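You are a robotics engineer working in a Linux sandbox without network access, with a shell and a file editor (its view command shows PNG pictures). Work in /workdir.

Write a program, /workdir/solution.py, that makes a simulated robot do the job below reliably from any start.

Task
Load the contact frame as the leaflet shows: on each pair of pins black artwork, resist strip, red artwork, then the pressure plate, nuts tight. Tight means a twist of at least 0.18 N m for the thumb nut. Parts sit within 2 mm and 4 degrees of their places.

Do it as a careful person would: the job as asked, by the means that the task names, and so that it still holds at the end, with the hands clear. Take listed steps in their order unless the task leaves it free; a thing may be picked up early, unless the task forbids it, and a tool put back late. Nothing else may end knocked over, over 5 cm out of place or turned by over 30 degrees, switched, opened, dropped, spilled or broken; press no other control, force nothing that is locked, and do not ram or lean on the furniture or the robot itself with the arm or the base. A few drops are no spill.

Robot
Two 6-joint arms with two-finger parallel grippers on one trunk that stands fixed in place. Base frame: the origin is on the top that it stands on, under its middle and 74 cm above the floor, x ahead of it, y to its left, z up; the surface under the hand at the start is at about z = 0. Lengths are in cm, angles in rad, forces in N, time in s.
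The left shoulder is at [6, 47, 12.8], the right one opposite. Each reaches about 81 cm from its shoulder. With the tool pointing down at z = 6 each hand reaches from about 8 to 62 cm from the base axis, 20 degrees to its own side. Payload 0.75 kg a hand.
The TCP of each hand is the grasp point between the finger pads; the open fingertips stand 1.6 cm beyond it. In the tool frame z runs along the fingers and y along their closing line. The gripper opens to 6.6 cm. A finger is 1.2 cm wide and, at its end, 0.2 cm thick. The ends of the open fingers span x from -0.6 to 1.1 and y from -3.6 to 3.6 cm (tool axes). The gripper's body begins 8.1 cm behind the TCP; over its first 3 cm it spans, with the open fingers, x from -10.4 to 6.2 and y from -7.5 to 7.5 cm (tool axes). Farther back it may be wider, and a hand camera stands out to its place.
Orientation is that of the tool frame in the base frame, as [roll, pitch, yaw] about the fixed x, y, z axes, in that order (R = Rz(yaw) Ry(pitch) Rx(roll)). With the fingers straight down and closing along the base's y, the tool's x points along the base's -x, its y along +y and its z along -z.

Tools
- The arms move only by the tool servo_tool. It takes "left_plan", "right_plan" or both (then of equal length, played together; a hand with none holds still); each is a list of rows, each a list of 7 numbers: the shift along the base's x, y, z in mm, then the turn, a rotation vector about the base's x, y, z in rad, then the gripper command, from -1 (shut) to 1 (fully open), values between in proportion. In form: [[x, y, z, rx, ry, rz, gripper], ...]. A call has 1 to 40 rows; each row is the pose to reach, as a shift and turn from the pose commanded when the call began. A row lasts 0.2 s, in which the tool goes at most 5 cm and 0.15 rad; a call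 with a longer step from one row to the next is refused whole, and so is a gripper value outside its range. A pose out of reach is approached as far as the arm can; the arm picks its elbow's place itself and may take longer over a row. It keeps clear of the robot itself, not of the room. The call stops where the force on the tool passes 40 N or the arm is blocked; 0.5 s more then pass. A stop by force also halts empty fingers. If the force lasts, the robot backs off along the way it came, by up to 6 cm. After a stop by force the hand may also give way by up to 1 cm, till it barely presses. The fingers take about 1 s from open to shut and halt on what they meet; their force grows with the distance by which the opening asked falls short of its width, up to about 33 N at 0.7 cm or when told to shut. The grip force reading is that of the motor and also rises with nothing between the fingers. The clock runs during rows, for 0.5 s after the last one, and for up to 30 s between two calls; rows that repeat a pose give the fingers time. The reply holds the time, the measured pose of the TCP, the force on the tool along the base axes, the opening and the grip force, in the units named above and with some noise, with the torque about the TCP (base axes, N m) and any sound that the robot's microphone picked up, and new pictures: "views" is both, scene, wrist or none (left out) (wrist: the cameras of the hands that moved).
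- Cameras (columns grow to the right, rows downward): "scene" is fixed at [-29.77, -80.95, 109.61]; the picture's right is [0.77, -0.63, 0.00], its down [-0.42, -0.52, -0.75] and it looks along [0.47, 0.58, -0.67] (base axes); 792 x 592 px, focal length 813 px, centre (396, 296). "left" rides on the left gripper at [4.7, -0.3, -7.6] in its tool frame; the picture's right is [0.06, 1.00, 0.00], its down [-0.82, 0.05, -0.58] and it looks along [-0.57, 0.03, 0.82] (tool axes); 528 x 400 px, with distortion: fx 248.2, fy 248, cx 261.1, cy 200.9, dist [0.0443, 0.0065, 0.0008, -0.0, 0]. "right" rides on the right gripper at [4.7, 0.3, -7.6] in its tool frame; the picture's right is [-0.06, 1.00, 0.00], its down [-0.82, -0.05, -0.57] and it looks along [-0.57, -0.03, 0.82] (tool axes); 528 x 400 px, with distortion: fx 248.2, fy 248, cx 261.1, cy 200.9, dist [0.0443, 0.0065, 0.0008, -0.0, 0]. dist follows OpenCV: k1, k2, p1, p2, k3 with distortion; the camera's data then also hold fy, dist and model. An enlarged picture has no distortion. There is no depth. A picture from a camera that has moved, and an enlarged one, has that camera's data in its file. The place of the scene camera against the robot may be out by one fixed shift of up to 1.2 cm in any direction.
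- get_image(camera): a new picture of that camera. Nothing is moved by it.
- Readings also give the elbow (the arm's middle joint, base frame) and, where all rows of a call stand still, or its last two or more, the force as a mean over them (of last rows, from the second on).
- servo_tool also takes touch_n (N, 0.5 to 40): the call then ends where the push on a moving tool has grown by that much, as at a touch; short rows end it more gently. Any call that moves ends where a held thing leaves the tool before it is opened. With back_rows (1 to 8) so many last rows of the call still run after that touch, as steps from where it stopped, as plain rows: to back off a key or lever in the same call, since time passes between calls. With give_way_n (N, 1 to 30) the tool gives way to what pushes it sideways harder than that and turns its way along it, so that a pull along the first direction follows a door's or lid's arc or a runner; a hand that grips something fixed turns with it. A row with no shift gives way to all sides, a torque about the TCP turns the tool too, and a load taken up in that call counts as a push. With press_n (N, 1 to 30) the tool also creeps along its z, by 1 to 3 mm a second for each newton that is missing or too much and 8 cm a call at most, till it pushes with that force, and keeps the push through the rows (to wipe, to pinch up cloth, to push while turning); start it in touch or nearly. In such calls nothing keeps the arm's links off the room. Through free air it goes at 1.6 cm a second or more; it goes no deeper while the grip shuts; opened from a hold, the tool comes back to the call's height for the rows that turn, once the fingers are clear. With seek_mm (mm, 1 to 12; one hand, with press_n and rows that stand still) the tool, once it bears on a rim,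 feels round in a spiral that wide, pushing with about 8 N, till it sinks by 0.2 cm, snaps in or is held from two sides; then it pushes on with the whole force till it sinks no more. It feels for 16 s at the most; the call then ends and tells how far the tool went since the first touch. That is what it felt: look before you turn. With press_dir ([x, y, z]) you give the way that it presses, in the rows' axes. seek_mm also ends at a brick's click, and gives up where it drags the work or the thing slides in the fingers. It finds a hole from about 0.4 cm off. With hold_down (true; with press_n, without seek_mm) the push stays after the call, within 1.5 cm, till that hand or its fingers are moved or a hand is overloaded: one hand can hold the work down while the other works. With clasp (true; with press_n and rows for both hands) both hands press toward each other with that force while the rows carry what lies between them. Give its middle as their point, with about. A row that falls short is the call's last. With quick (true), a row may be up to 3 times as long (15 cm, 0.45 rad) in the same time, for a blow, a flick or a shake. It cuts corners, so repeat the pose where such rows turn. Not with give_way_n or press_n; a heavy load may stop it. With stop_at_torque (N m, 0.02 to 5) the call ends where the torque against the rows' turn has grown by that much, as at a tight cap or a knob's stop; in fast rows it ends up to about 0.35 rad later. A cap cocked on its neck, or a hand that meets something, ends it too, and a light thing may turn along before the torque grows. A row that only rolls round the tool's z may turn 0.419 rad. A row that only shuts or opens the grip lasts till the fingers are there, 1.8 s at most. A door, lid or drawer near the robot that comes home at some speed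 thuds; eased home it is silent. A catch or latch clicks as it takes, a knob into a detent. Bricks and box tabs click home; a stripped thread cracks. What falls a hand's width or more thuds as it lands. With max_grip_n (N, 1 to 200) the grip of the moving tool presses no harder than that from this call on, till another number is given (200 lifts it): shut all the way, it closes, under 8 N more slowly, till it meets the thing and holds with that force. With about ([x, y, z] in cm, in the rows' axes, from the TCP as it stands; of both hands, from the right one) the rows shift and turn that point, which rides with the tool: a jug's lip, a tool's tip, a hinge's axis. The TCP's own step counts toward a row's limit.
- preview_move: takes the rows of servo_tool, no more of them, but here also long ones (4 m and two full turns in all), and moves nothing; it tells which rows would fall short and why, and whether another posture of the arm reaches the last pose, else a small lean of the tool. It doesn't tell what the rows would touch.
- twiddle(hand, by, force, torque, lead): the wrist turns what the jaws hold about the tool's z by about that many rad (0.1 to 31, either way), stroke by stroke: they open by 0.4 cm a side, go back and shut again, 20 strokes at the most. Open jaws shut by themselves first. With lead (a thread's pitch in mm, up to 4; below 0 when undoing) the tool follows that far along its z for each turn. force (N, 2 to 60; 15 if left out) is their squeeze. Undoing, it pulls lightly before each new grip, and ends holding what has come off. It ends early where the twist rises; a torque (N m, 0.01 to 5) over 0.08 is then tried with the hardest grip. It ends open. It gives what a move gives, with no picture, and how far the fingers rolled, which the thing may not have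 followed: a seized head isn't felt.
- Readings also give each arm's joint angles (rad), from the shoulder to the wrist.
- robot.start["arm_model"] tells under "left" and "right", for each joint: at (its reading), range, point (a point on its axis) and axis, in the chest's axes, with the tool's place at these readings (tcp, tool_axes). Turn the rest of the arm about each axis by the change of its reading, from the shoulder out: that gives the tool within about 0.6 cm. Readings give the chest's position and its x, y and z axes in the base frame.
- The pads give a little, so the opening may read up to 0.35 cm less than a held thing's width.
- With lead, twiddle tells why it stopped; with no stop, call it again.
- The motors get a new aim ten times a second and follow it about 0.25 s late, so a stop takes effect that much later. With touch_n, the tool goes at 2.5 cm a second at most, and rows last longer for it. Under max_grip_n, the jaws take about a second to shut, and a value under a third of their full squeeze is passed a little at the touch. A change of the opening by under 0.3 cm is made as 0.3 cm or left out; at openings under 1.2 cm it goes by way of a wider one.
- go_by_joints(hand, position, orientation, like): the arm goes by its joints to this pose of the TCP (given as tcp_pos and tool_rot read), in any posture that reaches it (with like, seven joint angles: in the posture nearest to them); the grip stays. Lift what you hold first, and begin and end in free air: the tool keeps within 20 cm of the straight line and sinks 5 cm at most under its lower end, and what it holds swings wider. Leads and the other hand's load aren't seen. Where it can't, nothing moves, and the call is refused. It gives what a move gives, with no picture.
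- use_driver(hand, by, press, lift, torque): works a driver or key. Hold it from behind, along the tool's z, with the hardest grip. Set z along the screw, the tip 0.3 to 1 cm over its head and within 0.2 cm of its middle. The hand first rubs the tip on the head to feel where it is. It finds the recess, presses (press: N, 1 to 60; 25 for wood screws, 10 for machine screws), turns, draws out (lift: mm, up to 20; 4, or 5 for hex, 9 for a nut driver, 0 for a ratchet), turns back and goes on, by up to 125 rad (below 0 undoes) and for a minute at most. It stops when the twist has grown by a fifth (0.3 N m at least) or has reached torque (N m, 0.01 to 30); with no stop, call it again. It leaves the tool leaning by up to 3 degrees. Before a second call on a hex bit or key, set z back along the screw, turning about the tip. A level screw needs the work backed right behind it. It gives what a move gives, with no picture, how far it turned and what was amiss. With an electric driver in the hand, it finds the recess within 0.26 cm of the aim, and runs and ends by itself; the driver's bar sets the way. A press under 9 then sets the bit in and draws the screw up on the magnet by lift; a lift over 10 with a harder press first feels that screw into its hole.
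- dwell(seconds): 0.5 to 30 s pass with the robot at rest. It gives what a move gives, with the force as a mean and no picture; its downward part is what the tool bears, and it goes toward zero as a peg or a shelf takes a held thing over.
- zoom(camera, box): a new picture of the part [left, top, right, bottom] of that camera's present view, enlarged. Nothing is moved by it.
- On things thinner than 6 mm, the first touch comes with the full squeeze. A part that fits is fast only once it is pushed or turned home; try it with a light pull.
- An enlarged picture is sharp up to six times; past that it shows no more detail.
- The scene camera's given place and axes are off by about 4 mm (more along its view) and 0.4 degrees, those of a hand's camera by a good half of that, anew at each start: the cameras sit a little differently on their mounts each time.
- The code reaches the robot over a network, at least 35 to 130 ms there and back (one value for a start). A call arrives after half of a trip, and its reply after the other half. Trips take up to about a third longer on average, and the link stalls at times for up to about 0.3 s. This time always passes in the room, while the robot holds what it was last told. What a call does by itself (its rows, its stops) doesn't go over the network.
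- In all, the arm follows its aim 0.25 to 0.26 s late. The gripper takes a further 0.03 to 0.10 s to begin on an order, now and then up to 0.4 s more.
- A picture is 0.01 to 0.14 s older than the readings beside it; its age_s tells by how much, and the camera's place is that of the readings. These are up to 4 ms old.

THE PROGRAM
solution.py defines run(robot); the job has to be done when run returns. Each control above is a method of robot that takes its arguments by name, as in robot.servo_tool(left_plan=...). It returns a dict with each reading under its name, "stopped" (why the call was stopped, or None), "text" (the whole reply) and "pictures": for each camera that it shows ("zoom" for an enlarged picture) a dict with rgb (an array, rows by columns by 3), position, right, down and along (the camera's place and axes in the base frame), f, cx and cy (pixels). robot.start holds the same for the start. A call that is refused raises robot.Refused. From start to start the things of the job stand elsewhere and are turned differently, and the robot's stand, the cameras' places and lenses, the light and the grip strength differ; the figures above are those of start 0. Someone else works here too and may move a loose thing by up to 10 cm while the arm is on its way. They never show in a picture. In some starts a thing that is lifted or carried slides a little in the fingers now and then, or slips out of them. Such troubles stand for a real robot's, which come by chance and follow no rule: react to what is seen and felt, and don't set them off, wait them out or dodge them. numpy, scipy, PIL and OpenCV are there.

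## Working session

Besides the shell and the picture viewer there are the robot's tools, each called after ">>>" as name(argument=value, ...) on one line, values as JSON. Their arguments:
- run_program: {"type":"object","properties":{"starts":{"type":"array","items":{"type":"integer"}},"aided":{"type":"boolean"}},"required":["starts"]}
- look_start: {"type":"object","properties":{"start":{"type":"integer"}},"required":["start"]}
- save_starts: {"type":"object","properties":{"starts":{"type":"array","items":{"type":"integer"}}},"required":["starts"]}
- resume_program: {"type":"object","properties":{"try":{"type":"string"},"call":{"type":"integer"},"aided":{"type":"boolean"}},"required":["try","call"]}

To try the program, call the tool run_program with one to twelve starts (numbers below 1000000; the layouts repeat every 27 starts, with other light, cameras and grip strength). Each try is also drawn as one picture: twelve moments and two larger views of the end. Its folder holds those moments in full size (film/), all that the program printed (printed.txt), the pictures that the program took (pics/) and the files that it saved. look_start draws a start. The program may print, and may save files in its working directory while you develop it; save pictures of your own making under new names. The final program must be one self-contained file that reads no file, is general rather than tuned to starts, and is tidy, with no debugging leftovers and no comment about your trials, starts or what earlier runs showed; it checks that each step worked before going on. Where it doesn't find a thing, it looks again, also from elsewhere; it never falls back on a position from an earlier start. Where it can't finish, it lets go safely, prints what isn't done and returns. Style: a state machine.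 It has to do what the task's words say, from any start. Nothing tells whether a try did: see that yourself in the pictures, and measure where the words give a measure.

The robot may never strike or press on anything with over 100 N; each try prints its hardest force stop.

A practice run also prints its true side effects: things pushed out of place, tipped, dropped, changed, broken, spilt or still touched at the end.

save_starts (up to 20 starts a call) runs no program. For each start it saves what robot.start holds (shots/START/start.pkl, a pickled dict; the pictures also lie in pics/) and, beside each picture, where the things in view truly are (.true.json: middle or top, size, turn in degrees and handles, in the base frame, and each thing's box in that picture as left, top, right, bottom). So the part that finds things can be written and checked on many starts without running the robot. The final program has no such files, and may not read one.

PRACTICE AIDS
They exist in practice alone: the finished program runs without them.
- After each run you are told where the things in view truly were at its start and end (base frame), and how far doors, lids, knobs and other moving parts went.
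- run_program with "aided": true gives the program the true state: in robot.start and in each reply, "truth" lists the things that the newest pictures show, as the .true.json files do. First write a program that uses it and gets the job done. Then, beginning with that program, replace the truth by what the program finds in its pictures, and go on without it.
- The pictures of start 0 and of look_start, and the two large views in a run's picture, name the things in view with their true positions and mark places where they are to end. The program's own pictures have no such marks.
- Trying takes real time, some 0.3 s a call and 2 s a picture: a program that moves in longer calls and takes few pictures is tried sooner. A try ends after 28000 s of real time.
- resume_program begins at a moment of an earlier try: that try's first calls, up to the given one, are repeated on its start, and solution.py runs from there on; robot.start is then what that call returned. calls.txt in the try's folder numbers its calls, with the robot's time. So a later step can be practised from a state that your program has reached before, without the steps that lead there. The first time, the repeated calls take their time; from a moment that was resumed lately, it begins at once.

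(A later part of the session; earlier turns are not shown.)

```bash
cd /workdir && cat src/40_arm.py
```

```text
# ---------------------------------------------------------------------------
# An arm: its kinematics, their calibration from pictures, and its moves
# ---------------------------------------------------------------------------

DOWN = np.diag([-1.0, 1.0, -1.0])
FINGERTIP = np.array([0.28, 0.0, 1.62])     # middle of the fingers' ends, in tool axes
TRAVEL_HEIGHT = 9.0


class Trouble(Exception):
    """A step did not work out; the text says what was seen or felt."""


class NotSeen(Trouble):
    def __init__(self, thing):
        super().__init__(f"the {thing.kind.name} is not seen at {thing.at.round(1)}")
        self.thing = thing


class Stopped(Trouble):
    """The robot ended a move early."""


def hand_axes(heading, lean=0.0):
    """Fingers down, the hand camera looking toward heading; lean swings its gaze downward."""
    return rot(Z_AXIS * heading) @ rot(Y_AXIS * lean) @ DOWN


def fingertips_at(point, heading, lean=0.0):
    R = hand_axes(heading, lean)
    return pose(point - R @ FINGERTIP, R)


def twists(axes, points, at):
    """Columns: the shift of point at and the turn, for a unit turn about each axis."""
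    return np.vstack([np.cross(axes, at - points).T, np.transpose(axes)])


class Chain:
    """The six joints as the robot describes them."""

    def __init__(self, start, side):
        model, chest = start["arm_model"][side], np.array(start["chest position"])
        self.used = [k for k, axis in enumerate(model["axis"]) if norm(axis) > 0.5]
        self.at, self.range = (np.array(model[key])[self.used] for key in ("at", "range"))
        self.points = np.array(model["point"])[self.used] + chest
        self.axes = unit(np.array(model["axis"])[self.used])
        axes = Rotation.from_matrix(np.transpose(model["tool_axes"])).as_matrix()
        self.tool = pose(model["tcp"] + chest, axes)
        self.shoulder = self.points[1]
        self.low = self.range[:, 0] + (0.03, 0.03, 0.35, 1.4, 2.0, 0.03)
        self.high = self.range[:, 1] - (0.03, 0.03, 0.03, 1.4, 0.03, 0.03)

    def forward(self, q):
        """The tool's pose, and the axes of the joints with a point on each."""
        T, axes, points = np.eye(4), [], []
        for axis, point, angle in zip(self.axes, self.points, q - self.at):
            axes.append(T[:3, :3] @ axis)
            points.append(T[:3, :3] @ point + T[:3, 3])
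            R = rot(axis * angle)
            T = T @ pose(point - R @ point, R)
        return T @ self.tool, np.array(axes), np.array(points)

    def solve(self, T, q):
        """The joint angles near q that give pose T, or None."""
        for _ in range(40):
            now, axes, points = self.forward(q)
            gap = pose_gap(now, T)
            if np.abs(gap).max() < 1e-5:
                return np.r_[q[:5], wrap(q[5])]
            step = np.linalg.lstsq(twists(axes, points, now[:3, 3]), gap, rcond=1e-6)[0]
            q = q + step * min(1.0, 0.4 / np.abs(step[:5]).max())
        return None

    def posture(self, T):
        """The elbow-up joint angles for pose T, or None where they come near a limit."""
        here, there = (P[:2, 3] - self.shoulder[:2] for P in (self.tool, T))
        swing = wrap(np.arctan2(there[1], there[0]) - np.arctan2(here[1], here[0]))
        q = np.array([self.at[0] + swing * self.axes[0, 2], 0.2, 1.5, 0.0, 1.4, 0.0])
        gap = pose_gap(self.forward(q)[0], T)
        q[5] = gap[5]
        q = self.solve(T, q)
        return q if q is not None and np.all((q > self.low) & (q < self.high)) else None

    def strain(self, q):
        """A cost that grows with the wrist's roll and toward the joints' limits and the trunk."""
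        elbow, wrist = self.forward(q)[2][[2, 4], :2]
        forearm = np.linalg.norm(np.linspace(elbow, wrist, 12), axis=1).min()
        trunk = min(forearm - 18, wrist[0] - 14 + max(0, abs(wrist[1]) - 20) / 4)
        room = np.r_[np.minimum(q - self.low, self.high - q) - (0.07, 0.07, 0.15, 0.2, 0.05, 0.12), trunk]
        tight = np.maximum(1 - room / (0.2, 0.2, 0.4, 0.2, 0.2, 0.15, 2.5), 0)
        return 0.2 * abs(q[5]) + 2.5 * tight @ tight if room.min() > 0 else np.inf


class Calibration:
    """What lies between the readings and the truth: joint offsets, the arm's base, the camera's mount."""
    NOISE = np.r_[[0.025] * 3, [0.08 * DEG] * 3]

    def __init__(self, chain, mount):
        self.chain, self.given_mount = chain, mount
        self.prior = np.r_[[2.5 * DEG] * 6, 2.0, 2.0, 1.0, 0.5 * DEG, 0.5 * DEG, 2 * DEG, [0.2] * 3, [0.3 * DEG] * 3]
        self.covariance = np.diag(self.prior ** 2)
        self.sightings = []
        self.take(np.zeros(18))

    def take(self, values):
        self.values, self.offsets = values, values[:6]
        foot = pose(self.chain.points[0])
        self.base = moved(foot, values[6:12]) @ inv(foot)
        self.mount = moved(self.given_mount, values[12:])

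    def tool(self, q):
        return self.base @ self.chain.forward(q + self.offsets)[0]

    def slopes(self, q, in_camera):
        """The pose of a thing that the camera sees so, and how each value changes it (its own axes)."""
        tool, axes, points = self.chain.forward(q + self.offsets)
        tool, axes, points = self.base @ tool, axes @ self.base[:3, :3].T, apply(self.base, points)
        camera = tool @ self.mount
        T, R, none = camera @ in_camera, tool[:3, :3], np.zeros((3, 3))
        J = np.hstack([twists(axes, points, T[:3, 3]),
                       np.vstack([np.eye(3), none]), twists(np.eye(3), points[0], T[:3, 3]),
                       np.vstack([R, none]), twists(R.T, camera[:3, 3], T[:3, 3])])
        return T, np.kron(np.eye(2), T[:3, :3].T) @ J

    def doubt(self, q, in_camera):
        """How far off a thing's place in the camera may be, along and about its own axes."""
        J = self.slopes(q, in_camera)[1]
        return np.sqrt(np.diag(J @ self.covariance @ J.T))

    def gain(self, q, in_camera):
        """How much a sighting of a thing at that pose in the camera would teach."""
        J = self.slopes(q, in_camera)[1] / (self.NOISE * norm(in_camera[:3, 3]) / 15)[:, None]
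        return np.linalg.slogdet(np.eye(6) + J @ self.covariance @ J.T)[1]

    def learn(self, q, fit, truth):
        """Adds a sighting of a thing whose true pose is known."""
        self.sightings.append((q, fit.T, truth, np.linalg.inv(fit.covariance + np.diag(self.NOISE ** 2))))
        for _ in range(2):
            information, pull = np.diag(self.prior ** -2.0), -self.values / self.prior ** 2
            for q, in_camera, truth, weight in self.sightings:
                T, J = self.slopes(q, in_camera)
                off = inv(T) @ truth
                miss = np.r_[off[:3, 3], rot_vector(off[:3, :3])]
                expected = np.linalg.inv(weight) + J @ self.covariance @ J.T
                weight = weight / (1 + miss @ np.linalg.solve(expected, miss) / 20)
                information += J.T @ weight @ J
                pull += J.T @ weight @ miss
            self.take(self.values + np.linalg.solve(information, pull))
        self.covariance = np.linalg.inv(information)


class Slack:
    """Learns how far each joint trails its command, so that the command can lead it by as much.

    The trail is made of friction, the sag under the arm's weight, a part that varies from move to
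    move, and the error in the commanded pose as it is reckoned here.
    """
    SCATTER = np.array([2.0, 2.5, 4.0, 2.0, 3.0, 2.5]) * 1e-3

    def __init__(self, chain):
        self.chain = chain
        friction, sag = np.array([[2.6, 17, 6.5, 3, 4, 2.8], [0, 19, 11, 70, 35, 0]]) * 1e-3
        self.values = np.r_[np.zeros(6), friction, sag, 0, 0, 0.45, 0, -0.006, 0]
        spread = np.r_[self.SCATTER, friction / 4, sag / 3, [0.2] * 3, [0.004] * 3]
        self.covariance = np.diag(spread ** 2)

    def slopes(self, q, sides):
        T, axes, points = self.chain.forward(q)
        lever = np.cross(axes, apply(T, (0, 0, -12)) - points)[:, 2] / 40
        load = np.r_[1, 0.18 + 0.82 * abs(lever[1]), 1, 1, 1, 1]
        own = np.eye(6)
        own[3:, 3:] = T[:3, :3]
        reckoning = np.linalg.lstsq(twists(axes, points, T[:3, 3]), own, rcond=1e-4)[0]
        return np.hstack([np.eye(6), np.diag(sides * load), np.diag(lever), -reckoning])

    def command(self, q, sides=0.0):
        """The command that holds the joints at q; sides, from -1 to 1, is which way it pulls them."""
        return q + self.slopes(q, sides) @ self.values

    def sides(self, q, command):
        middle = self.command(q)
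        return (command - middle) / (self.command(q, 1.0) - middle)

    def restart(self):
        """After a stop the robot takes the measured pose as its command."""
        self.values[18:] = self.covariance[18:] = self.covariance[:, 18:] = 0
        self.covariance[18:, 18:] = np.diag(np.r_[[0.1] * 3, [0.002] * 3] ** 2)

    def learn(self, q, command, travel, last_leg):
        """After a free move: a joint that moved to the end trails by its full friction."""
        kept = np.r_[[np.exp(-0.03 - norm(travel) / 0.25)] * 6, np.ones(18)]
        self.values *= kept
        self.covariance *= np.outer(kept, kept)
        self.covariance[:6, :6] += np.diag((1 - kept[:6] ** 2) * self.SCATTER ** 2)
        sides = self.sides(q, command)
        moving = (np.abs(last_leg) > 1.5e-3) & (travel * last_leg > 0)
        use = moving | (np.abs(sides) > 1)
        H = self.slopes(q, np.sign(np.where(moving, last_leg, sides)))[use]
        noise = np.diag((0.5 * self.SCATTER + 0.02 * np.minimum(np.abs(last_leg), 0.1))[use] ** 2)
        gain = self.covariance @ H.T @ np.linalg.inv(H @ self.covariance @ H.T + noise)
        self.values += gain @ ((command - q)[use] - H @ self.values)
        self.values[6:12] = np.maximum(self.values[6:12], 1e-3)
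        self.covariance -= gain @ H @ self.covariance


class Arm:
    FINGER = np.array([(0.66, 0.0, 2.0), (0.66, 0.25, 2.0), (-0.2, 0.0, 1.75), (-0.2, 0.25, 1.75),
                       (2.35, 0.0, -4.3), (2.75, 0.5, -4.7), (2.55, 2.6, -4.2), (2.2, 2.7, -5.5),
                       (-1.0, 0.0, -3.0), (-1.0, 0.0, -6.0), (1.0, 4.0, -7.0), (2.3, 3.3, -4.6)])

    def __init__(self, robot, side):
        self.robot, self.side = robot, side
        self.chain = Chain(robot.start, side)
        self.slack, self.grip = Slack(self.chain), 1.0
        self.read(robot.start)
        self.command = self.chain.solve(pose(self.chain.forward(self.q)[0][:3, 3], DOWN), self.q)
        camera = View(robot.start["pictures"][side]).read_pose
        self.calibration = Calibration(self.chain, inv(self.chain.forward(self.q)[0]) @ camera)

    def read(self, reply):
        """Takes the joint angles that best agree with both the read angles and the read pose."""
        side = self.side
        R = Rotation.from_euler("xyz", reply[side + "_tool_rot"]).as_matrix()
        q = np.array(reply[side + "_joint angles"])[self.chain.used]
        T, axes, points = self.chain.forward(q)
        trust = np.array([0.04] * 3 + [0.7] * 3)
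        J = twists(axes, points, T[:3, 3]) * trust[:, None]
        gap = pose_gap(T, pose(reply[side + "_tcp_pos"], R)) * trust
        self.q = q + np.linalg.solve(J.T @ J + np.eye(6), J.T @ gap)
        self.opening = reply[side + "_opening"]
        self.twist = -R[:, 2] @ reply[side + "_wrist_torque"]
        return reply

    @property
    def tool(self):
        return self.calibration.tool(self.q)

    @property
    def camera(self):
        return self.tool @ self.calibration.mount

    def posture(self, T):
        """The joint readings at which the tool truly is at T, or None."""
        q = self.chain.posture(inv(self.calibration.base) @ T)
        return None if q is None else q - self.calibration.offsets

    def call(self, tool, **arguments):
        reply = self.read(getattr(self.robot, tool)(**arguments))
        if reply["stopped"] or "out of reach" in reply["text"]:
            self.command = self.q
            self.slack.restart()
            raise Stopped(f"the {self.side} hand stopped: {reply['stopped'] or 'out of reach'}")
        return reply

    def plan(self, commands):
        """Joint commands as rows for the robot."""
        begin = self.chain.forward(self.command)[0]
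        gaps = np.array([pose_gap(begin, self.chain.forward(command)[0]) for command in commands])
        return {self.side + "_plan": np.c_[10 * gaps[:, :3], gaps[:, 3:], [self.grip] * len(gaps)].tolist()}

    def play(self, commands, **options):
        """Sends joint commands, as rows of a permitted length."""
        rows = [self.command]
        for command in commands:
            gap = pose_gap(*(self.chain.forward(c)[0] for c in (rows[-1], command)))
            count = int(max(norm(gap[:3]) / 4.4, norm(gap[3:]) / 0.138)) + 1
            rows += list(np.linspace(rows[-1], command, count + 1)[1:])
        for leg in np.array_split(rows[1:], (len(rows) + 38) // 40):
            reply = self.call("servo_tool", **self.plan(leg), **options)
            self.command = leg[-1]
        return reply

    def route(self, start, goal, stride=1):
        """Joint angles, row by row, that take the TCP straight to a goal and ease off at the end."""
        model = self.calibration
        begin, T = model.tool(start), model.tool(goal)
        span = max(norm(T[:3, 3] - begin[:3, 3]) / 3.5, norm(pose_gap(begin, T)[3:]) / 0.12,
                   np.abs(goal - start).max() / 0.12, 1e-6)
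        count = int(np.ceil(span / stride))
        shares = np.arange(1, count + 1) / count
        if count > 1:
            shares = np.insert(shares, -1, 1 - 0.25 / count)
        route = []
        for share in shares:
            q = start + share * (goal - start)
            way = pose(begin[:3, 3] + share * (T[:3, 3] - begin[:3, 3]), model.tool(q)[:3, :3])
            straight = self.chain.solve(inv(model.base) @ way, q + model.offsets)
            route.append(q if straight is None else straight - model.offsets)
        return route

    def go(self, T, touching=False):
        """Moves the tool straight to its true pose T; touching, where it may meet something."""
        goal = self.posture(T)
        if goal is None:
            raise Trouble(f"the {self.side} hand cannot reach {T[:3, 3].round(1)}")
        route = np.array([self.q, self.q] + self.route(self.q, goal))
        travels = route[2:] - route[:-2]
        resting = np.clip(self.slack.sides(self.q, self.command), -0.5, 0.5)
        sides = np.where(np.abs(travels) > 6e-4, np.sign(travels), resting)
        self.play([self.slack.command(q, side) for q, side in zip(route[2:], sides)])
        if not touching:
            self.slack.learn(self.q, self.command, self.q - route[0], travels[-1])

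    def lifted(self, T, rise):
        """Pose T lifted, and drawn in or pushed out as far as the arm's reach requires."""
        inward = unit((self.chain.shoulder - T[:3, 3]) * (1, 1, 0))
        choices = [pose(rise * (Z_AXIS + pull * inward)) @ T for pull in (0, 0.4, 0.8, -0.4, 1.4)]
        return next((P for P in choices if self.posture(P) is not None), choices[0])

    def raised(self, T):
        """Pose T lifted to travelling height."""
        rise = TRAVEL_HEIGHT - apply(T, FINGERTIP)[2]
        return self.lifted(T, rise) if rise > 1.5 else T

    def travel(self, T):
        """Goes to T over the things on the bench."""
        now = self.tool
        for waypoint in (self.raised(now), self.raised(T)):
            if waypoint is not now and waypoint is not T:
                self.go(waypoint)
        self.go(T)

    def may_travel(self, T):
        """Whether the robot would let the arm go to T, with some room to its trunk and its own base."""
        stops = [self.q] + [self.posture(P) for P in (self.raised(self.tool), self.raised(T), T)]
        if any(q is None for q in stops):
            return False
        for P, toward in product((T, self.raised(T)), (np.zeros(3), self.chain.shoulder)):
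            nearer = self.posture(pose(unit((toward - T[:3, 3]) * (1, 1, 0))) @ P)
            stops += [] if nearer is None else [nearer]
        route = [q for a, b in zip(stops, stops[1:]) for q in self.route(a, b, stride=4)]
        plan = self.plan([self.slack.command(q) for q in route[:40]])
        return "every row is in reach" in self.robot.preview_move(**plan)["text"]

    def miss(self, T, points=(FINGERTIP,)):
        """The largest sideways and vertical distances of these tool points from where T has them."""
        gaps = apply(T, points) - apply(self.tool, points)
        return np.linalg.norm(gaps[:, :2], axis=1).max(), np.abs(gaps[:, 2]).max()

    def settle(self, T, points=(FINGERTIP,), sideways=0.08, vertical=0.15, touching=False):
        """Goes to T and corrects till the tool is there within the tolerances, or gives up near it."""
        for _ in range(8):
            if np.all(np.array(self.miss(T, points)) <= (sideways, vertical)):
                return
            self.go(T, touching=touching)
        if max(self.miss(T, points)) > 0.45:
            raise Trouble(f"the {self.side} hand is held off {T[:3, 3].round(1)}")

    def dip_slope(self, point):
        """How a tool point moves for each radian of the shoulder alone."""
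        _, axes, points = self.chain.forward(self.q + self.calibration.offsets)
        base = self.calibration.base
        return np.cross(base[:3, :3] @ axes[1], apply(self.tool, point) - apply(base, points[1]))

    def dip(self, depth, point, wiggle=0.0):
        """Lowers the tool by the shoulder alone, so that friction holds the other joints in line.

        With wiggle (cm) the waist and wrist then circle, which lets a chamfer draw the part in.
        """
        travel = np.eye(6)[1] * depth / -self.dip_slope(point)[2]
        low = self.slack.command(self.q + travel, np.sign(travel))
        commands = [low - travel * share for share in (1.0, 0.6, 0.3, 0.0)]
        if wiggle:
            swing = self.slack.values[6:12] + wiggle / np.array([40, 40, 35, 20, 22, 6])
            commands += [low + swing * (np.cos(a), 0, 0, 0, np.sin(a), np.cos(1.5 * a))
                         for a in np.arange(8) * np.pi / 2] + [low]
        self.play(commands)

    def roll(self, angle, press=False, **options):
        """Turns the last joint alone to this reading; with press, the shoulder bears down by some newtons."""
        route = np.linspace(self.q, np.r_[self.q[:5], angle], min(int(abs(angle - self.q[5]) / 0.06) + 2, 41))
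        try:
            self.play([self.slack.command(q, 1.6 * press * np.eye(6)[1]) for q in route[1:]], **options)
        except Stopped as stop:
            if "torque" not in str(stop):
                raise

    def set_fingers(self, opening, force=None):
        """Opens or shuts the fingers where the hand stands, and returns the opening that they got to."""
        self.grip = float(np.clip(2 * opening / FULL_OPENING - 1, -1, 1))
        options = {} if force is None else {"max_grip_n": force}
        self.play([self.slack.command(self.q)] * (3 if opening == 0 else 1), **options)
        return self.opening

    def look(self):
        self.call("dwell", seconds=0.5)
        return self.mask_fingers(View(self.robot.get_image(camera=self.side)["pictures"][self.side]))

    def zoom(self, view, points, margin=0.5):
        """An enlarged view round these points (camera axes), from the same place as view."""
        pixels = view.pixels(points)
        room = margin * view.f[0] / points[:, 2].min()
        half = max((np.ptp(pixels, axis=0) / 2 + room) / view.size) * view.size
        half = np.clip(half, view.size / 10, view.size / 2 - 1)
        middle = np.clip((pixels.min(0) + pixels.max(0)) / 2, half, view.size - half)
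        box = np.rint(np.r_[middle - half, middle + half]).astype(int).tolist()
        return self.mask_fingers(View(self.robot.zoom(camera=self.side, box=box)["pictures"]["zoom"]))

    def mask_fingers(self, view):
        for side in (-1, 1):
            corners = (self.FINGER + (0, self.opening / 2, 0)) * (1, side, 1)
            seen = apply(inv(self.calibration.mount), corners)
            pixels = seen[:, :2] / np.maximum(seen[:, 2:], 0.5) * view.f + view.centre
            cv2.fillConvexPoly(view.free, cv2.convexHull(np.rint(pixels).astype(np.int32)), 0)
        view.free = cv2.erode(view.free, np.ones((7, 7), np.uint8), iterations=round(view.f[0] / 250))
        return view

    def view_pose(self, point, distance, heading, lean, row=-0.3):
        """The tool pose from which the camera has point this far off, above the fingers in its picture."""
        R = hand_axes(heading, lean)
        return pose(point - R @ apply(self.calibration.mount, distance * unit((0, row, 1))), R)
```

```bash
cd /workdir && cat src/50_bench.py src/60_hand.py
```

```text
# ---------------------------------------------------------------------------
# What is known about the bench
# ---------------------------------------------------------------------------


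def hand_outline(opening):
    """Points on the fingers and on the gripper's body, in tool axes."""
    fingers = [(x, side * (opening / 2 + out), z) for side in (-1, 1)
               for z, out, xs in ((1.62, 0.3, (-0.3, 1.0)), (0.3, 0.8, (-0.5, 1.3)),
                                  (-1.0, 1.4, (-0.7, 1.7)), (-4.0, 2.7, (-1.2, 2.6))) for x in xs]
    body = [(x, side * y, z) for side in (-1, 1)
            for x, y, z in ((2.5, 7.5, -8.1), (-2.5, 7.5, -8.1), (2.5, 4, -8.1), (-2.5, 4, -8.1), (6.2, 2.3, -7.6),
                            (-6.5, 2.5, -8.1), (-10.4, 2.5, -8.1), (-10.4, 0, -8.1), (-10.4, 2.5, -13))]
    return np.array(fingers), np.array(body)


class Bench:
    """The frame with its seats, and the things round it."""
    ROBOT = ([rod((0, 0), 5.5, (0, 7)), rod((0, 0), 2.5, (0, 60))]
             + [rod((6, y), radius, (0, top)) for y in (-47, 47) for radius, top in ((9, 1), (6, 9))])

    def __init__(self):
        self.seats = seats_in_order()
        self.frame = Thing(FRAME, np.eye(4), Frame(self.seats))
        self.things = []

    def seated(self, seat):
        """The seat's part as it is meant to sit."""
        return Thing(seat.kind, self.frame.T @ shift(*seat.at), seat.shape)

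    def loose(self, kind):
        """The known things of a kind, the nearest to the frame first."""
        things = [thing for thing in self.things if thing.kind is kind]
        return sorted(things, key=lambda thing: norm(thing.at - self.frame.at))

    def lacking(self):
        """The kinds of which fewer are known than the empty seats call for."""
        needs = [LEAFLET] + [seat.kind for seat in self.seats if not seat.filled]
        return [kind for kind in dict.fromkeys(needs) if len(self.loose(kind)) < needs.count(kind)]

    def is_mistaken(self, thing):
        """Whether a find is really a part already seated, a bare bed, the holder or a picture on the leaflet."""
        if thing.kind is BLACK and any(norm((holder.at - thing.at)[:2]) < 3 for holder in self.loose(HOLDER)):
            return True
        reach = 0.25 * thing.kind.size + 1.2
        for seat in self.seats:
            lookalike = seat.kind is thing.kind if seat.filled else (seat.kind, thing.kind) == (BLACK, RESIST)
            if lookalike and norm((self.seated(seat).at - thing.at)[:2]) < reach:
                return True
        places = [apply(inv(leaflet.T), thing.at) for leaflet in self.loose(LEAFLET)]
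        return thing.kind is not LEAFLET and any(x > 0 and abs(y) < 21 + x / 2 for x, y, _ in places)

    def note(self, thing):
        """Keeps a find, unless the same thing has been seen better before."""
        twins = [other for other in self.loose(thing.kind)
                 if norm((other.at - thing.at)[:2]) < 0.5 * thing.kind.size + 1.5]
        if all(thing.spread <= twin.spread for twin in twins):
            self.things = [other for other in self.things + [thing] if other not in twins and not self.is_mistaken(other)]

    def forget(self, thing):
        self.things = [other for other in self.things if other is not thing]

    def gaps(self, points, but=None):
        """How far each point is from the nearest known thing."""
        solids = [solid for thing in self.things + [self.frame] if thing is not but for solid in thing.solids]
        return np.min([solid.distance(points) for solid in solids + self.ROBOT], axis=0)

    def crowding(self, T, opening, but=None):
        """A cost that grows as a hand at T comes near to things; infinite where it would hit one."""
        fingers, body = (apply(T, points) for points in hand_outline(opening))
        gaps = self.gaps(np.vstack([fingers, body]), but)
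        finger_gap, body_gap = gaps[:len(fingers)].min(), min(gaps[len(fingers):].min(), body[:, 2].min())
        if finger_gap < -0.3 or body_gap < 0.5:
            return np.inf
        return 2 * max(0, 1 - finger_gap / 0.8) ** 2 + 4 * max(0, 1 - body_gap / 3) ** 2

    def free_places(self, kind, near):
        """Where a part could be laid: a strip on an empty berth, else any part on bare bench, the nearest first."""
        outline = kind.shape.edges(1000 * Z_AXIS).at[::4] * (1, 1, 0)
        if Berth.top in kind.rests:
            for berth in self.loose(BERTH):
                if all(thing.kind is BERTH or norm((thing.at - berth.at)[:2]) > 6.5 for thing in self.things):
                    yield shift(z=Berth.top) @ berth.T
        spots = [self.frame.at[:2] + offset for offset in product(range(-16, 21, 2), range(-32, 33, 2))]
        for spot, yaw in product(sorted(spots, key=lambda spot: norm(spot - near[:2])),
                                 (0.0,) if kind.round else (np.pi / 2, 0.0)):
            T = flat_pose(*spot, 0.0, yaw)
            points = apply(T, outline)
            if points[:, 0].min() > 14 and self.gaps(points + 0.4 * Z_AXIS).min() > 2.5:
                yield T
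# ---------------------------------------------------------------------------
# What a hand can do at the bench
# ---------------------------------------------------------------------------

NUT_IN_HAND = np.array([0.05, 0.0, 1.62])   # the point of the fingers that a nut is turned about
STROKE = 2.65                               # the wrist rolls from this angle to its opposite
SEATING_TWIST, TIGHT_TWIST = 0.12, 0.18     # N m
TWIST_DOUBT = 0.05                          # what the wrist's friction may add to a reading


@dataclass
class Choice:
    """A pose that the hand could take, with its cost and what it stands for."""
    cost: float
    T: np.ndarray
    meaning: object = None


class Hand(Arm):
    def __init__(self, robot, side, bench):
        super().__init__(robot, side)
        self.bench = bench
        self.load = None    # the thing that it holds, with its pose in tool axes
        self.variety = 0.0  # how far it strays from the cheapest pose, so as not to repeat what has failed
        self.random = np.random.default_rng(0)

    @property
    def calibrated(self):
        return len(self.calibration.sightings) >= 5

    def park(self):
        self.travel(fingertips_at(np.r_[self.chain.shoulder[:2] + (26, 0), 22], 0.0))

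    # ----- choosing poses

    def rated(self, choices, opening, but=None):
        """The choices that the arm can reach and leave again, the cheapest first."""
        rated = []
        for choice in choices:
            postures = [self.posture(T) for T in (choice.T, shift(z=3) @ choice.T)]
            if all(q is not None for q in postures) and self.posture(self.raised(choice.T)) is not None:
                cost = choice.cost + self.variety * self.random.random() + max(map(self.chain.strain, postures))
                cost += self.bench.crowding(choice.T, opening, but) if cost < np.inf else 0.0
                rated += [Choice(cost, choice.T, choice.meaning)] if cost < np.inf else []
        return sorted(rated, key=lambda choice: choice.cost)

    def first_allowed(self, choices):
        return next((choice for choice in choices[:50] if self.may_travel(choice.T)), None)

    def grasps(self, part):
        """Ways to take a part; each stands for the tool's pose in the part's axes."""
        kind, choices = part.kind, []
        tips = kind.tips if abs(part.at[2] - Berth.top) < 0.3 else max(kind.tips, 0.0)
        for (rank, (back, lean)), angle in product(enumerate(kind.holds), kind.turns):
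            hold = turn(Z_AXIS, angle) @ fingertips_at(np.array([-back, 0, tips]), 0.0, lean * DEG)
            choices.append(Choice(0.6 * rank, part.T @ hold, hold))
        return self.rated(choices, kind.opening, part)

    def viewpoints(self, point, distances, leans):
        """Poses from which the camera has a point in view, at these distances and leans (degrees)."""
        return self.rated([Choice(abs(lean - 15) / 15, self.view_pose(point, distance, heading, lean * DEG))
                           for distance, lean, heading in product(distances, leans, ANY_WAY[::2])], FULL_OPENING)

    # ----- seeing

    def see(self):
        view = self.look()
        if self.load:
            view.blockers = [solid.placed(inv(self.calibration.mount)) for solid in self.load.solids]
        return view

    def fit(self, view, thing, T, freedom, reach):
        """Fits a thing expected at T in the camera, with an enlarged picture if it is small."""
        views = [view]
        if thing.kind.round:
            views.append(self.zoom(view, apply(T, thing.shape.edges(inv(T)[:3, 3]).at)))
        return fit_shape(views, thing.shape, T, freedom, reach)

    def sight(self, thing, freedom, reach, view=None):
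        """Checks that a thing is about where it is believed to be, and returns the fit."""
        view = view or self.see()
        fit = self.fit(view, thing, inv(self.camera) @ thing.T, freedom, reach)
        if not (fit.confirms(0.05, 0.55) if thing.kind is FRAME else fit.confirms(0.15)):
            raise NotSeen(thing)
        return fit

    def track(self, part, closeness=1.0):
        """Corrects the pose of a loose part; closeness scales how far off it may be."""
        fit = self.sight(part, closeness * np.array(part.kind.play), 0.15 + 0.55 * closeness)
        part.T = at_rest(part.kind, self.camera, fit)

    def sight_frame(self):
        """Corrects the frame's pose from a view above it."""
        frame = self.bench.frame
        choice = self.first_allowed(self.viewpoints(frame.at + 3 * Z_AXIS, (22,), (15, 0)))
        if choice is None:
            raise NotSeen(frame)
        self.travel(choice.T)
        frame.T = at_rest(FRAME, self.camera, self.sight(frame, (0.5, 0.5, 0.1, 0.005, 0.005, 0.04), 0.7))

    def lookouts(self, near, area, looks):
        """Goes to high views, first so many of a place and then of the area round it, and yields them."""
        grid = [area + (x, y, 0) for x, y in product((-17, 0, 17), (-24, 0, 24))]
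        grid = sorted((point for point in grid if norm(point - near) > 5), key=lambda point: norm(point - near))
        seen, self.grip = [], 1.0
        for point in [near] * looks + 2 * grid:
            headings = [heading for other, heading in seen if other is point]
            choice = self.first_allowed([choice for choice in self.viewpoints(point, (32,), (15, -5, -25))
                                         if all(abs(wrap(yaw_of(choice.T) - used)) > 1.3 for used in headings)])
            if choice:
                seen.append((point, yaw_of(choice.T)))
                self.travel(choice.T)
                yield self.see(), self.camera

    def calibrate(self, thing, count, leans):
        """Learns the arm's true kinematics from views of a thing, each chosen to teach the most."""
        model, aim = self.calibration, thing.at + 2 * Z_AXIS
        choices = self.viewpoints(aim, (16, 22, 30), leans)
        for _ in range(count + 4):
            if len(model.sightings) >= count:
                break
            for choice in choices:
                expected = inv(choice.T @ model.mount) @ thing.T
                choice.meaning = (-model.gain(self.posture(choice.T), expected) if model.sightings
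                                  else choice.cost - norm(expected[:3, 3]))
            choice = self.first_allowed(sorted(choices, key=lambda choice: choice.meaning))
            if choice is None:
                break
            self.travel(choice.T)
            self.learn_from(thing)
            choices = [other for other in choices if other is not choice and self.posture(other.T) is not None]
        if not self.calibrated:
            raise NotSeen(thing)

    def learn_from(self, thing):
        view, T = self.see(), inv(self.camera) @ thing.T
        doubt = self.calibration.doubt(self.q, T)[:3].max()
        if doubt > 0.15:
            fits = Overhead(view, self.camera, thing.at, thing.kind.size + 2 + 3 * doubt).find(thing, shown=0.3)
            T = min((fit.T for fit in fits), key=lambda found: norm((found - T)[:3, 3]), default=T)
        fit = self.fit(view, thing, T, (2, 2, 2, 0.15, 0.15, 1), 0.5)
        if fit.confirms(0.3):
            self.calibration.learn(self.q, fit, thing.T)

    # ----- taking and putting

    def holds(self, kind):
        return -0.45 < self.opening - kind.width < 0.45

    def pick(self, part, hold):
        """Takes a part with the tool at pose hold in the part's axes, and lifts it clear."""
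        kind = part.kind
        over = kind.height - kind.tips + 0.8
        self.grip = 2 * kind.opening / FULL_OPENING - 1
        self.travel(self.raised(shift(z=over) @ part.T @ hold))
        self.track(part)
        self.go(shift(z=over) @ part.T @ hold)
        self.track(part, 0.25)
        grasp = part.T @ hold
        self.settle(shift(z=over - 0.4) @ grasp, sideways=0.15, vertical=0.3)
        self.settle(grasp, sideways=0.15, vertical=0.2, touching=apply(grasp, FINGERTIP)[2] < 0.2)
        in_hand = inv(self.tool) @ part.T
        in_hand[1, 3] = 0.0
        self.set_fingers(0, kind.force)
        if not self.holds(kind):
            raise Trouble(f"the fingers closed to {self.opening} cm on the {kind.name}")
        self.bench.forget(part)
        if part.at[2] == Berth.top:
            self.bench.note(Thing(BERTH, shift(z=-Berth.top) @ part.T))
        self.load = Thing(kind, in_hand, HeldPin() if kind is PIN else None)
        for height in (0.6, 1.6, 3.0):
            self.go(shift(z=height) @ grasp, touching=height < 2)
        self.measure(0.4)

    def measure(self, reach=0.25):
        """Finds how the load sits between the fingers, and returns the picture."""
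        load, view = self.load, self.see()
        if not self.holds(load.kind):
            raise Trouble(f"the {load.kind.name} has left the fingers")
        T = inv(self.calibration.mount) @ load.T
        views = [copy.copy(view)]
        views[0].blockers = []
        freedom = (0.2, 0.1, 0.1, 0.03, 0.06, 0.03)
        if load.kind.round:
            views.append(self.zoom(view, apply(T, load.shape.edges(inv(T)[:3, 3]).at)))
            freedom = (0.1, 0.1, 0.04, 0.04, 0.04, 0.001)
            for each in views:
                each.free = np.ones_like(each.free)
        fit = fit_shape(views, load.shape, T, freedom, reach)
        if fit.support < 0.4:
            raise Trouble(f"the {load.kind.name} is not seen between the fingers")
        load.T = self.calibration.mount @ fit.T
        return view

    def best_turn(self, T, height):
        """The cheapest of the equivalent turns with which the load can be brought to a height over T."""
        kind = self.load.kind
        turns = [turn(Z_AXIS, angle) for angle in kind.turns]
        choices = [Choice(0.0, T @ shift(z=height) @ each @ inv(self.load.T), each) for each in turns]
        return self.first_allowed(self.rated(choices, kind.width + 1.2))

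    def release(self):
        self.set_fingers(self.load.kind.width + 1.2)
        self.load = None
        self.go(self.lifted(self.tool, 3))

    def set_down(self, T):
        """Lays the load on the bench at pose T."""
        def goal(height):
            return shift(z=height) @ T @ inv(self.load.T)
        kind, low = self.load.kind, max(0.08, 0.08 - apply(inv(self.load.T), FINGERTIP)[2])
        self.travel(goal(low + 2))
        self.measure()
        self.settle(goal(low + 0.8), sideways=0.2, vertical=0.2)
        self.dip(1.0, FINGERTIP)
        self.release()
        self.bench.note(Thing(kind, T))

    def insert(self, seat):
        """Brings the load onto its hole, pins or studs, and lets go only once it has gone in."""
        frame, load, kind = self.bench.frame, self.load, seat.kind
        choice = self.best_turn(frame.T @ shift(*seat.at), seat.let_go)
        if choice is None:
            raise Trouble(f"the {kind.name} cannot be brought to its place as it is held")

        def goal(height):
            return frame.T @ shift(*seat.at) @ shift(z=height) @ choice.meaning @ inv(load.T)

        def height_over_entry():
            marks = apply(load.T, kind.marks)
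            return (apply(self.tool, marks) - apply(goal(seat.entry), marks))[:, 2]

        self.travel(goal(seat.entry + 6))
        frame.T = self.camera @ self.sight(frame, (0.3, 0.3, 0.15, 0.008, 0.008, 0.02), 0.5).T
        for attempt in range(6):
            self.go(goal(seat.entry + 0.7), touching=attempt > 0)
            view = self.measure()
            frame.T = self.camera @ self.sight(frame, (0.05, 0.05, 0.05, 0.003, 0.003, 0.005), 0.25, view).T
            marks = apply(load.T, kind.marks)
            middle = marks.mean(0)
            slope = self.dip_slope(middle)
            lead = pose(0.22 * slope / slope[2] * (1, 1, 0))
            self.settle(lead @ goal(seat.entry + 0.2), marks, 0.07, 0.1)
            self.dip(height_over_entry().mean() + (0.8 if kind.round else 0.55), middle)
            if height_over_entry().max() > -0.35:
                self.dip(height_over_entry().mean() + 0.8, middle, wiggle=0.05)
            if not kind.round:
                self.measure()
            if height_over_entry().max() < -0.25:
                break
        else:
            raise Trouble(f"the {kind.name} does not go into its place")
        height = seat.entry + height_over_entry().mean()
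        while height > seat.let_go + 0.01:
            height = max(height - 0.6, seat.let_go)
            self.go(goal(height), touching=True)
        self.release()

    # ----- screwing

    def over_nut(self, nut, height=0.0, roll=None):
        """The upright tool pose that grips a nut, at the wrist's present roll or at this one."""
        def upright(heading):
            R = hand_axes(heading)
            return pose(nut.at + (0, 0, NUT.tips + height) - R @ NUT_IN_HAND, R)
        T = upright(yaw_of(self.tool) + np.pi)
        if roll is not None:
            T = upright(0.0)
            T = upright((roll - self.posture(T)[5]) * self.chain.forward(self.posture(T))[1][5, 2])
        return T

    def knurl(self, view, nut):
        """How the ribs of the gripped nut are turned against the hand, up to a whole number of ribs."""
        angles = np.arange(8 * Nut.ribs) * np.pi / 4 / Nut.ribs
        rim = np.c_[1.26 * np.cos(angles), 1.26 * np.sin(angles), np.full(len(angles), Nut.top)]
        close = self.zoom(view, apply(nut.T, rim))
        close.free[:] = 1
        nut.T = fit_shape([close], nut.shape, nut.T, (0.1, 0.1, 0.1, 0.005, 0.005, 0.001), 0.25).T
        green = close.sample(close.pixels(apply(nut.T, rim))[None])[0, :, 1]
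        return np.angle(green @ np.exp(1j * Nut.ribs * angles)) / Nut.ribs

    def tighten(self, nut):
        """Turns the gripped nut on in short steps for as long as it resists.

        Returns the greatest twist felt once the fingers have slid round on it, else None.
        """
        view, held, rib = self.see(), Thing(NUT, inv(self.camera) @ nut.T), 2 * np.pi / Nut.ribs
        phase, slid, twists_felt = self.knurl(view, held), 0.0, []
        while len(twists_felt) < 2 or (max(twists_felt[-2:]) > SEATING_TWIST and self.q[5] > -1):
            self.roll(self.q[5] - 0.75 * rib, press=True)
            twists_felt.append(self.twist)
            before, phase = phase, self.knurl(view, held)
            slid += wrap(phase - before - 0.375 * rib, rib) + 0.375 * rib
            if slid > 1.3 * rib:
                return max(twists_felt)
        return None

    def screw(self, seat, gap_left=None):
        """Turns a nut down, stroke by stroke, till about this gap is left under it, or till it is tight."""
        nut = self.bench.seated(seat)
        nut.T = shift(z=seat.let_go / 2) @ nut.T
        self.grip = 2 * 4.0 / FULL_OPENING - 1
        self.travel(self.over_nut(nut, 3.0, STROKE))
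        nut.T = self.camera @ self.sight(nut, (0.5, 0.5, 0.4, 0.005, 0.005, 0.001), 0.6).T
        self.go(self.over_nut(nut))
        twists_felt = []
        for _ in range(24):
            self.roll(STROKE)
            nut.T = self.camera @ self.sight(nut, (0.3, 0.3, 0.15, 0.005, 0.005, 0.001), 0.5).T
            gap = nut.at[2] - seat.at[2]
            to_go = np.inf if gap_left is None else 2 * np.pi * (gap - gap_left) / Nut.pitch
            if to_go < 2:
                break
            self.settle(self.over_nut(nut), (NUT_IN_HAND,), 0.07, 0.15)
            self.set_fingers(0, 200)
            if not self.holds(NUT):
                raise Trouble("the fingers missed the nut")
            twist = self.tighten(nut) if gap_left is None and gap < 0.2 else None
            if twist is None:
                self.roll(max(self.q[5] - to_go, -STROKE), press=True, stop_at_torque=SEATING_TWIST)
            else:
                twists_felt.append(twist - TWIST_DOUBT)
                seat.twist = max(twists_felt)
            nut.T[:2, 3] = apply(self.tool, NUT_IN_HAND)[:2]
            self.set_fingers(4.0)
            if twists_felt and (seat.twist > TIGHT_TWIST or len(twists_felt) == 3):
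                break
        else:
            raise Trouble("the nut does not come tight")
        self.go(shift(z=3) @ self.tool)
```

```bash
cd /workdir && cat src/70_job.py; echo ------; cat trace.py; echo ------; cat devlib.py; echo -----; cat x_resume.py; echo ----; cat x_t6.py
```

```text
# ---------------------------------------------------------------------------
# The job, as a state machine
# ---------------------------------------------------------------------------


class State(Enum):
    START = auto()
    FIND_FRAME = auto()
    CALIBRATE = auto()
    SURVEY = auto()
    NEXT_STEP = auto()
    FIND_PART = auto()
    PICK = auto()
    PASS_ON = auto()
    PLACE = auto()
    CHECK = auto()
    SCREW = auto()
    INSPECT = auto()
    RECOVER = auto()
    GIVE_UP = auto()
    LEAVE = auto()
    DONE = auto()


class Job:
    TROUBLES_PER_STEP = 8

    def __init__(self, robot):
        self.robot, self.bench = robot, Bench()
        self.main, self.helper = (Hand(robot, side, self.bench) for side in ("left", "right"))
        self.hand = self.main           # the hand that is at work; the other one is parked
        self.seat = None                # the seat that is being filled
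        self.part = None                # the loose part that is meant for it
        self.last_seen = None           # where a part that has gone missing was
        self.frame_known = False
        first, second = self.bench.seats[-2:]
        # A nut tightened alone would tip the plate, so the first is only run down before the second is tight.
        self.screwing = [(first, 0.07), (second, None), (first, None), (second, None)]
        self.trouble, self.troubles = None, 0

    def run(self):
        state = State.START
        while state is not State.DONE:
            try:
                state = getattr(self, state.name.lower())()
            except (Trouble, self.robot.Refused) as trouble:
                print(f"{state.name}: {trouble}")
                self.trouble, self.troubles = trouble, self.troubles + 1
                state = {State.GIVE_UP: State.LEAVE, State.LEAVE: State.DONE}.get(state, State.RECOVER)
                if state is State.RECOVER and self.troubles > self.TROUBLES_PER_STEP:
                    state = State.GIVE_UP
        self.report()

    # ----- helpers

    def use(self, hand):
        if hand is not self.hand:
            self.hand.park()
            self.hand = hand
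        return hand

    def scene_view(self):
        view = View(self.robot.get_image(camera="scene")["pictures"]["scene"])
        return view, view.read_pose

    def search(self, kinds, near, looks):
        """Looks over the bench, from near a place outward, till none of these kinds is lacking."""
        bench = self.bench
        for k, sight in enumerate(self.use(self.main).lookouts(near, bench.frame.at, looks)):
            for view, camera in [sight] + ([self.scene_view()] if k % 6 == 5 else []):
                overhead = Overhead(view, camera, bench.frame.at, 40)
                for thing in (thing for kind in bench.lacking() for thing in overhead.things(kind)):
                    bench.note(thing)
            if not set(kinds) & set(bench.lacking()):
                break

    # ----- states

    def start(self):
        self.helper.park()
        return State.FIND_FRAME

    def find_frame(self):
        frame, middle = self.bench.frame, np.array([32.0, 0.0, 0.0])
        near = frame.at if self.main.calibrated else middle + (0, 15, 0)
        self.hand.park()
        lookouts = [] if self.hand.load else self.use(self.main).lookouts(near, middle, 2)
        for view, camera in chain([self.scene_view()], lookouts):
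            fits = Overhead(view, camera, middle, 42).find(frame, shown=0.5)
            if fits:
                frame.T = at_rest(FRAME, camera, fits[0])
                self.frame_known = True
                return State.NEXT_STEP if self.main.calibrated else State.CALIBRATE
        raise Trouble("the contact frame is nowhere to be seen")

    def calibrate(self):
        self.main.calibrate(self.bench.frame, 10, leans=(-25, -8, 10, 28))
        return State.SURVEY

    def survey(self):
        self.search(self.bench.lacking(), self.bench.frame.at + (17, 0, 0), 1)
        return State.NEXT_STEP

    def next_step(self):
        self.main.variety = self.helper.variety = 0.4 * max(self.troubles - 1, 0)
        if self.hand.load:
            return State.PLACE if self.hand is self.main else State.PASS_ON
        self.seat = next((seat for seat in self.bench.seats if not seat.filled), None)
        if self.seat:
            return State.FIND_PART
        return State.SCREW if self.screwing else State.INSPECT

    def find_part(self):
        kind = self.seat.kind
        if self.last_seen is not None or not self.bench.loose(kind):
            self.search([kind], self.bench.frame.at if self.last_seen is None else self.last_seen, 3)
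            self.last_seen = None
        if not self.bench.loose(kind):
            raise Trouble(f"no {kind.name} is to be seen")
        self.part = self.bench.loose(kind)[0]
        return State.PICK

    def pick(self):
        """The main hand takes the part; where that is awkward or impossible, the helper does."""
        part, hand = self.part, self.use(self.main)
        grasp = hand.first_allowed(hand.grasps(part))
        if grasp is None or grasp.cost > AWKWARD:
            other = next(iter(self.helper.grasps(part)), None)
            if other and (grasp is None or other.cost + 1 < grasp.cost):
                hand = self.use(self.helper)
                if not hand.calibrated:
                    hand.calibrate(part, 7, leans=(-8, 10, 28))
                grasp = hand.first_allowed(hand.grasps(part))
        if grasp is None:
            raise Trouble(f"the {part.kind.name} at {part.at.round(1)} cannot be reached")
        self.use(hand).pick(part, grasp.meaning)
        self.part = None
        return State.NEXT_STEP

    def pass_on(self):
        """The helper lays its load where the main hand can take it with ease."""
        kind = self.helper.load.kind
        for T in self.bench.free_places(kind, self.helper.tool[:3, 3]):
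            choice = self.helper.best_turn(T, 0.5)
            if choice and choice.cost < AWKWARD and any(
                    grasp.cost < AWKWARD - 1 for grasp in self.main.grasps(Thing(kind, T))):
                self.helper.set_down(T @ choice.meaning)
                return State.NEXT_STEP
        raise Trouble(f"there is no place to pass the {kind.name} on")

    def place(self):
        self.main.insert(self.seat)
        return State.CHECK

    def check(self):
        """Looks whether the part that was let go has come to sit in its place."""
        seat, part = self.seat, self.bench.seated(self.seat)
        rest = seat.let_go if seat.kind is NUT else 0.0
        self.last_seen = part.at
        freedom = (0.05, 0.05, 0.3, 0.02, 0.02, 0.001) if seat.kind.round else (0.3, 0.3, 0.3, 0.05, 0.05, 0.05)
        fit = self.main.sight(Thing(part.kind, shift(z=rest) @ part.T, part.shape), freedom, 0.4)
        gap = pose_gap(part.T, self.main.camera @ fit.T)
        if norm(gap[:2]) > 0.2 or gap[2] > rest + 0.25 or norm(gap[3:]) > 3 * DEG:
            raise Trouble(f"the {seat.kind.name} sits {gap[:3].round(2)} cm off its place")
        seat.filled, self.last_seen, self.troubles = True, None, 0
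        return State.NEXT_STEP

    def screw(self):
        self.main.sight_frame()
        self.main.screw(*self.screwing[0])
        self.screwing.pop(0)
        self.troubles = 0
        return State.NEXT_STEP

    def inspect(self):
        return State.LEAVE

    def recover(self):
        hand, trouble = self.hand, self.trouble
        hand.call("dwell", seconds=1.0)
        if hand.load and not hand.holds(hand.load.kind):
            self.last_seen, hand.load = apply(hand.tool, FINGERTIP) * (1, 1, 0), None
        if not hand.load and hand.grip == -1:
            hand.set_fingers(min(hand.opening + 1.5, FULL_OPENING))
        if apply(hand.tool, FINGERTIP)[2] < TRAVEL_HEIGHT - 3:
            hand.go(hand.lifted(hand.tool, 3), touching=True)
        if self.part:
            self.last_seen = self.part.at
            self.bench.forget(self.part)
            self.part = None
        if isinstance(trouble, NotSeen) and trouble.thing is self.bench.frame:
            self.frame_known = False
        if not self.frame_known:
            return State.FIND_FRAME
        return State.NEXT_STEP if self.main.calibrated else State.CALIBRATE

    def give_up(self):
        hand = self.hand
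        if hand.load:
            for T in self.bench.free_places(hand.load.kind, hand.tool[:3, 3]):
                choice = hand.best_turn(T, 0.5)
                if choice:
                    hand.set_down(T @ choice.meaning)
                    break
        return State.LEAVE

    def leave(self):
        self.hand.park()
        return State.DONE

    def report(self):
        left = [f"a {seat.kind.name} is not in its place" for seat in self.bench.seats if not seat.filled]
        left += ["the nuts are not tight"] if self.screwing else []
        print("Not done: " + "; ".join(left) + "." if left else "The contact frame is loaded and its nuts are tight.")


AWKWARD = 3.5


def run(robot):
    Job(robot).run()
------
# ---- tracing (development only)
LOG=open('log.txt','w',buffering=1); CALLS=[0]; DBG={'fits':True}
def log(*a): print('[%d]'%CALLS[0],*a,file=LOG)
class Counting:
    def __init__(s,r): s.r=r; s.start=r.start; s.Refused=r.Refused; s.t=0
    def __getattr__(s,n):
        f=getattr(s.r,n)
        def g(**k):
            CALLS[0]+=1; r=f(**k); s.t=r.get('t',s.t)
            if 'left_wrist_torque' in r: s.tq=r['left_wrist_torque'][2]
            if 'truth' in r: s.truth=r['truth']
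            if n in('servo_tool','dwell'):
                x=[l for l in extra(r) if not l.startswith(('servo_tool','dwell'))]
                if r['stopped'] or any(w in r['text'] for w in('sound','thud','click','crack','reach','short')): log('REPLY',r['stopped'],[l for l in x if not l.startswith('stopped')])
            if n=='preview_move' and 'every row is in reach' not in r['text']: log('   preview',r['text'][:DBG.get('n',260)].replace('\n',' | '))
            return r
        return g
_fit=fit_shape; INSEARCH=[0]
def fit_shape(views,shape,T,freedom,reach):
    r=_fit(views,shape,T,freedom,reach)
    if not INSEARCH[0]:
        im=draw(views[-1],shape,r.T); cv2.putText(im,'%d s%.2f v%.2f'%(CALLS[0],r.support,r.shown),(330,18),0,.55,(255,255,255),1,cv2.LINE_AA); save(im,type(shape).__name__)
        log('   fit d%03d'%NSAVE[0],type(shape).__name__,'s%.2f v%.2f d%.0f'%(r.support,r.shown,norm(T[:3,3])),show(inv(T)@r.T))
    return r
def wrapm(cls,name,fmt=None,search=False):
    f=getattr(cls,name)
    def g(s,*a,**k):
        INSEARCH[0]+=search
        try: r=f(s,*a,**k)
        except Exception as e:
            if fmt: log('  ',name,'RAISED',e)
            raise
        finally: INSEARCH[0]-=search
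        if fmt:
            t=fmt(s,a,r)
            if t: log('  ',name,t)
        return r
    setattr(cls,name,g)
def th(t): return '%s(%.1f,%.1f,%.2f|%.0f)'%(t.kind.name,*t.at,yaw_of(t.T)/DEG)
def hl(T): z=T[:3,2]; return 'tips%s head%.0f lean%.0f'%(apply(T,FINGERTIP).round(1),wrap(yaw_of(T)+np.pi)/DEG,np.arcsin(T[2,0])/DEG)
wrapm(Overhead,'find',None,True); wrapm(Overhead,'things',lambda s,a,r:' '.join(th(t) for t in r),True)
wrapm(Hand,'first_allowed',lambda s,a,r:a[0] and '%s n%d '%(s.side,len(a[0]))+('None' if r is None else 'k%d cost%.1f %s'%([c is r for c in a[0]].index(True),r.cost,hl(r.T))))
wrapm(Arm,'set_fingers',lambda s,a,r:'%s -> %s tips%s'%(a,r,apply(s.tool,FINGERTIP)))
wrapm(Arm,'dip',lambda s,a,r:'%.2f mark%s'%(a[0],apply(inv(s.bench.frame.T)@s.tool,apply(s.load.T,s.load.kind.marks)).round(2).tolist()))
wrapm(Arm,'settle',lambda s,a,r:'miss %.2f %.2f'%s.miss(*a[:2]))
wrapm(Arm,'roll',lambda s,a,r:a[0]!=STROKE and '%.2f q6 %.2f tw %.2f open %.2f %s'%(a[0],s.q[5],s.twist,s.opening,apply(s.tool,NUT_IN_HAND)))
def tyaw(s):
    t=[t for t in getattr(s.robot,'truth',[]) if t['name']=='thumb nut' and norm((np.array(t['centre'])-s.tool[:3,3])[:2])<4]
    return t and t[0]['yaw']
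wrapm(Hand,'knurl',lambda s,a,r:'%.1f truth %s'%(r/DEG,tyaw(s)),True); wrapm(Hand,'tighten',lambda s,a,r:str(r))
wrapm(Hand,'sight',lambda s,a,r:('nut at %s'%(s.camera@r.T)[:3,3]) if a[0].kind is NUT else None)
_col=colour_of
def colour_of(view,shape,T):
    r=_col(view,shape,T)
    if r is None and isinstance(shape,(Nut,Leaflet,Frame)): log('   no colour',type(shape).__name__,T[:3,3])
    return r
for st in State:
    if st is not State.DONE:
        def mk(n):
            f=getattr(Job,n)
            def g(s):
                if n!='next_step': log(n.upper(),'t=%.0f'%s.robot.t,s.hand.side,(s.seat.kind.name,s.seat.at) if s.seat else '',th(s.part) if s.part else '')
                if n=='recover': log('TROUBLE',s.trouble)
                return f(s)
            setattr(Job,n,g)
        mk(st.name.lower())
def run(robot):
    t0=time.process_time(); Job(Counting(robot)).run(); print('cpu %.0f'%(time.process_time()-t0))
------
# ---- development helpers (not in the final program)
import pickle, time
np.set_printoptions(suppress=True,linewidth=200,precision=2)
def draw(view,shape,T,im=None,col=(0,255,0),k=1):
    if im is None:
        im=view.rgb[:,:,::-1].copy(); im[...,0]=np.where(view.free>0,im[...,0],90)
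        im=cv2.resize(im,None,fx=k,fy=k,interpolation=cv2.INTER_CUBIC)
    e=seen_edges(shape,inv(T)[:3,3]); px,n,sh=project_edges(view,e,T)
    for u in px[sh]: cv2.circle(im,tuple(np.rint(((u+.5)*k-.5)*16).astype(int)),10,col,-1,cv2.LINE_AA,4)
    return im
NSAVE=[0]
def save(im,tag):
    NSAVE[0]+=1; cv2.imwrite(f'd{NSAVE[0]:03d}_{tag}.jpg',im,[cv2.IMWRITE_JPEG_QUALITY,88])
def show(T): return '%s %s'%(T[:3,3],rot_vector(T[:3,:3])/DEG)
def extra(r): return [l for l in r['text'].split('\n') if l and not l.startswith(('left_','right_','chest','t:','left joints allow','right joints allow','truth'))]
-----
def resumed(robot,n,filled,lift=4.):
    """A job set up in the middle of an earlier try (development only)."""
    now=robot.start; robot.start=pickle.load(open('/workdir/shots/%d/start.pkl'%n,'rb'))
    R=Counting(robot); job=Job(R); now=R.dwell(seconds=.5)
    for h in (job.main,job.helper):
        h.read(now); h.command=h.slack.command(h.q); h.grip=float(np.clip(2*h.opening/6.6-1,-1,1))
    for s in job.bench.seats[:filled]: s.filled=True
    h=job.main; h.go(shift(z=lift)@h.tool); h.park()
    job.bench.frame.T=flat_pose(31,19,0,0); job.find_frame(); job.calibrate()
    return job
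def tr(robot,name,near=None,cams=('left',)):
    for c in cams:
        t=[t for t in robot.get_image(camera=c)['truth'] if t['name']==name and (near is None or norm(np.array(t['centre'][:2])-near[:2])<5)]
        if t: return t[0]
----
def run(robot):
    job=resumed(robot,8,13); job.screwing=job.screwing[1:]
    s=State.NEXT_STEP
    while s not in (State.LEAVE,): s=getattr(job,s.name.lower())()
    job.main.sight_frame(); log('FRAME',show(job.bench.frame.T)); job.leave(); print([s.twist for s in job.bench.seats[-2:]])
```

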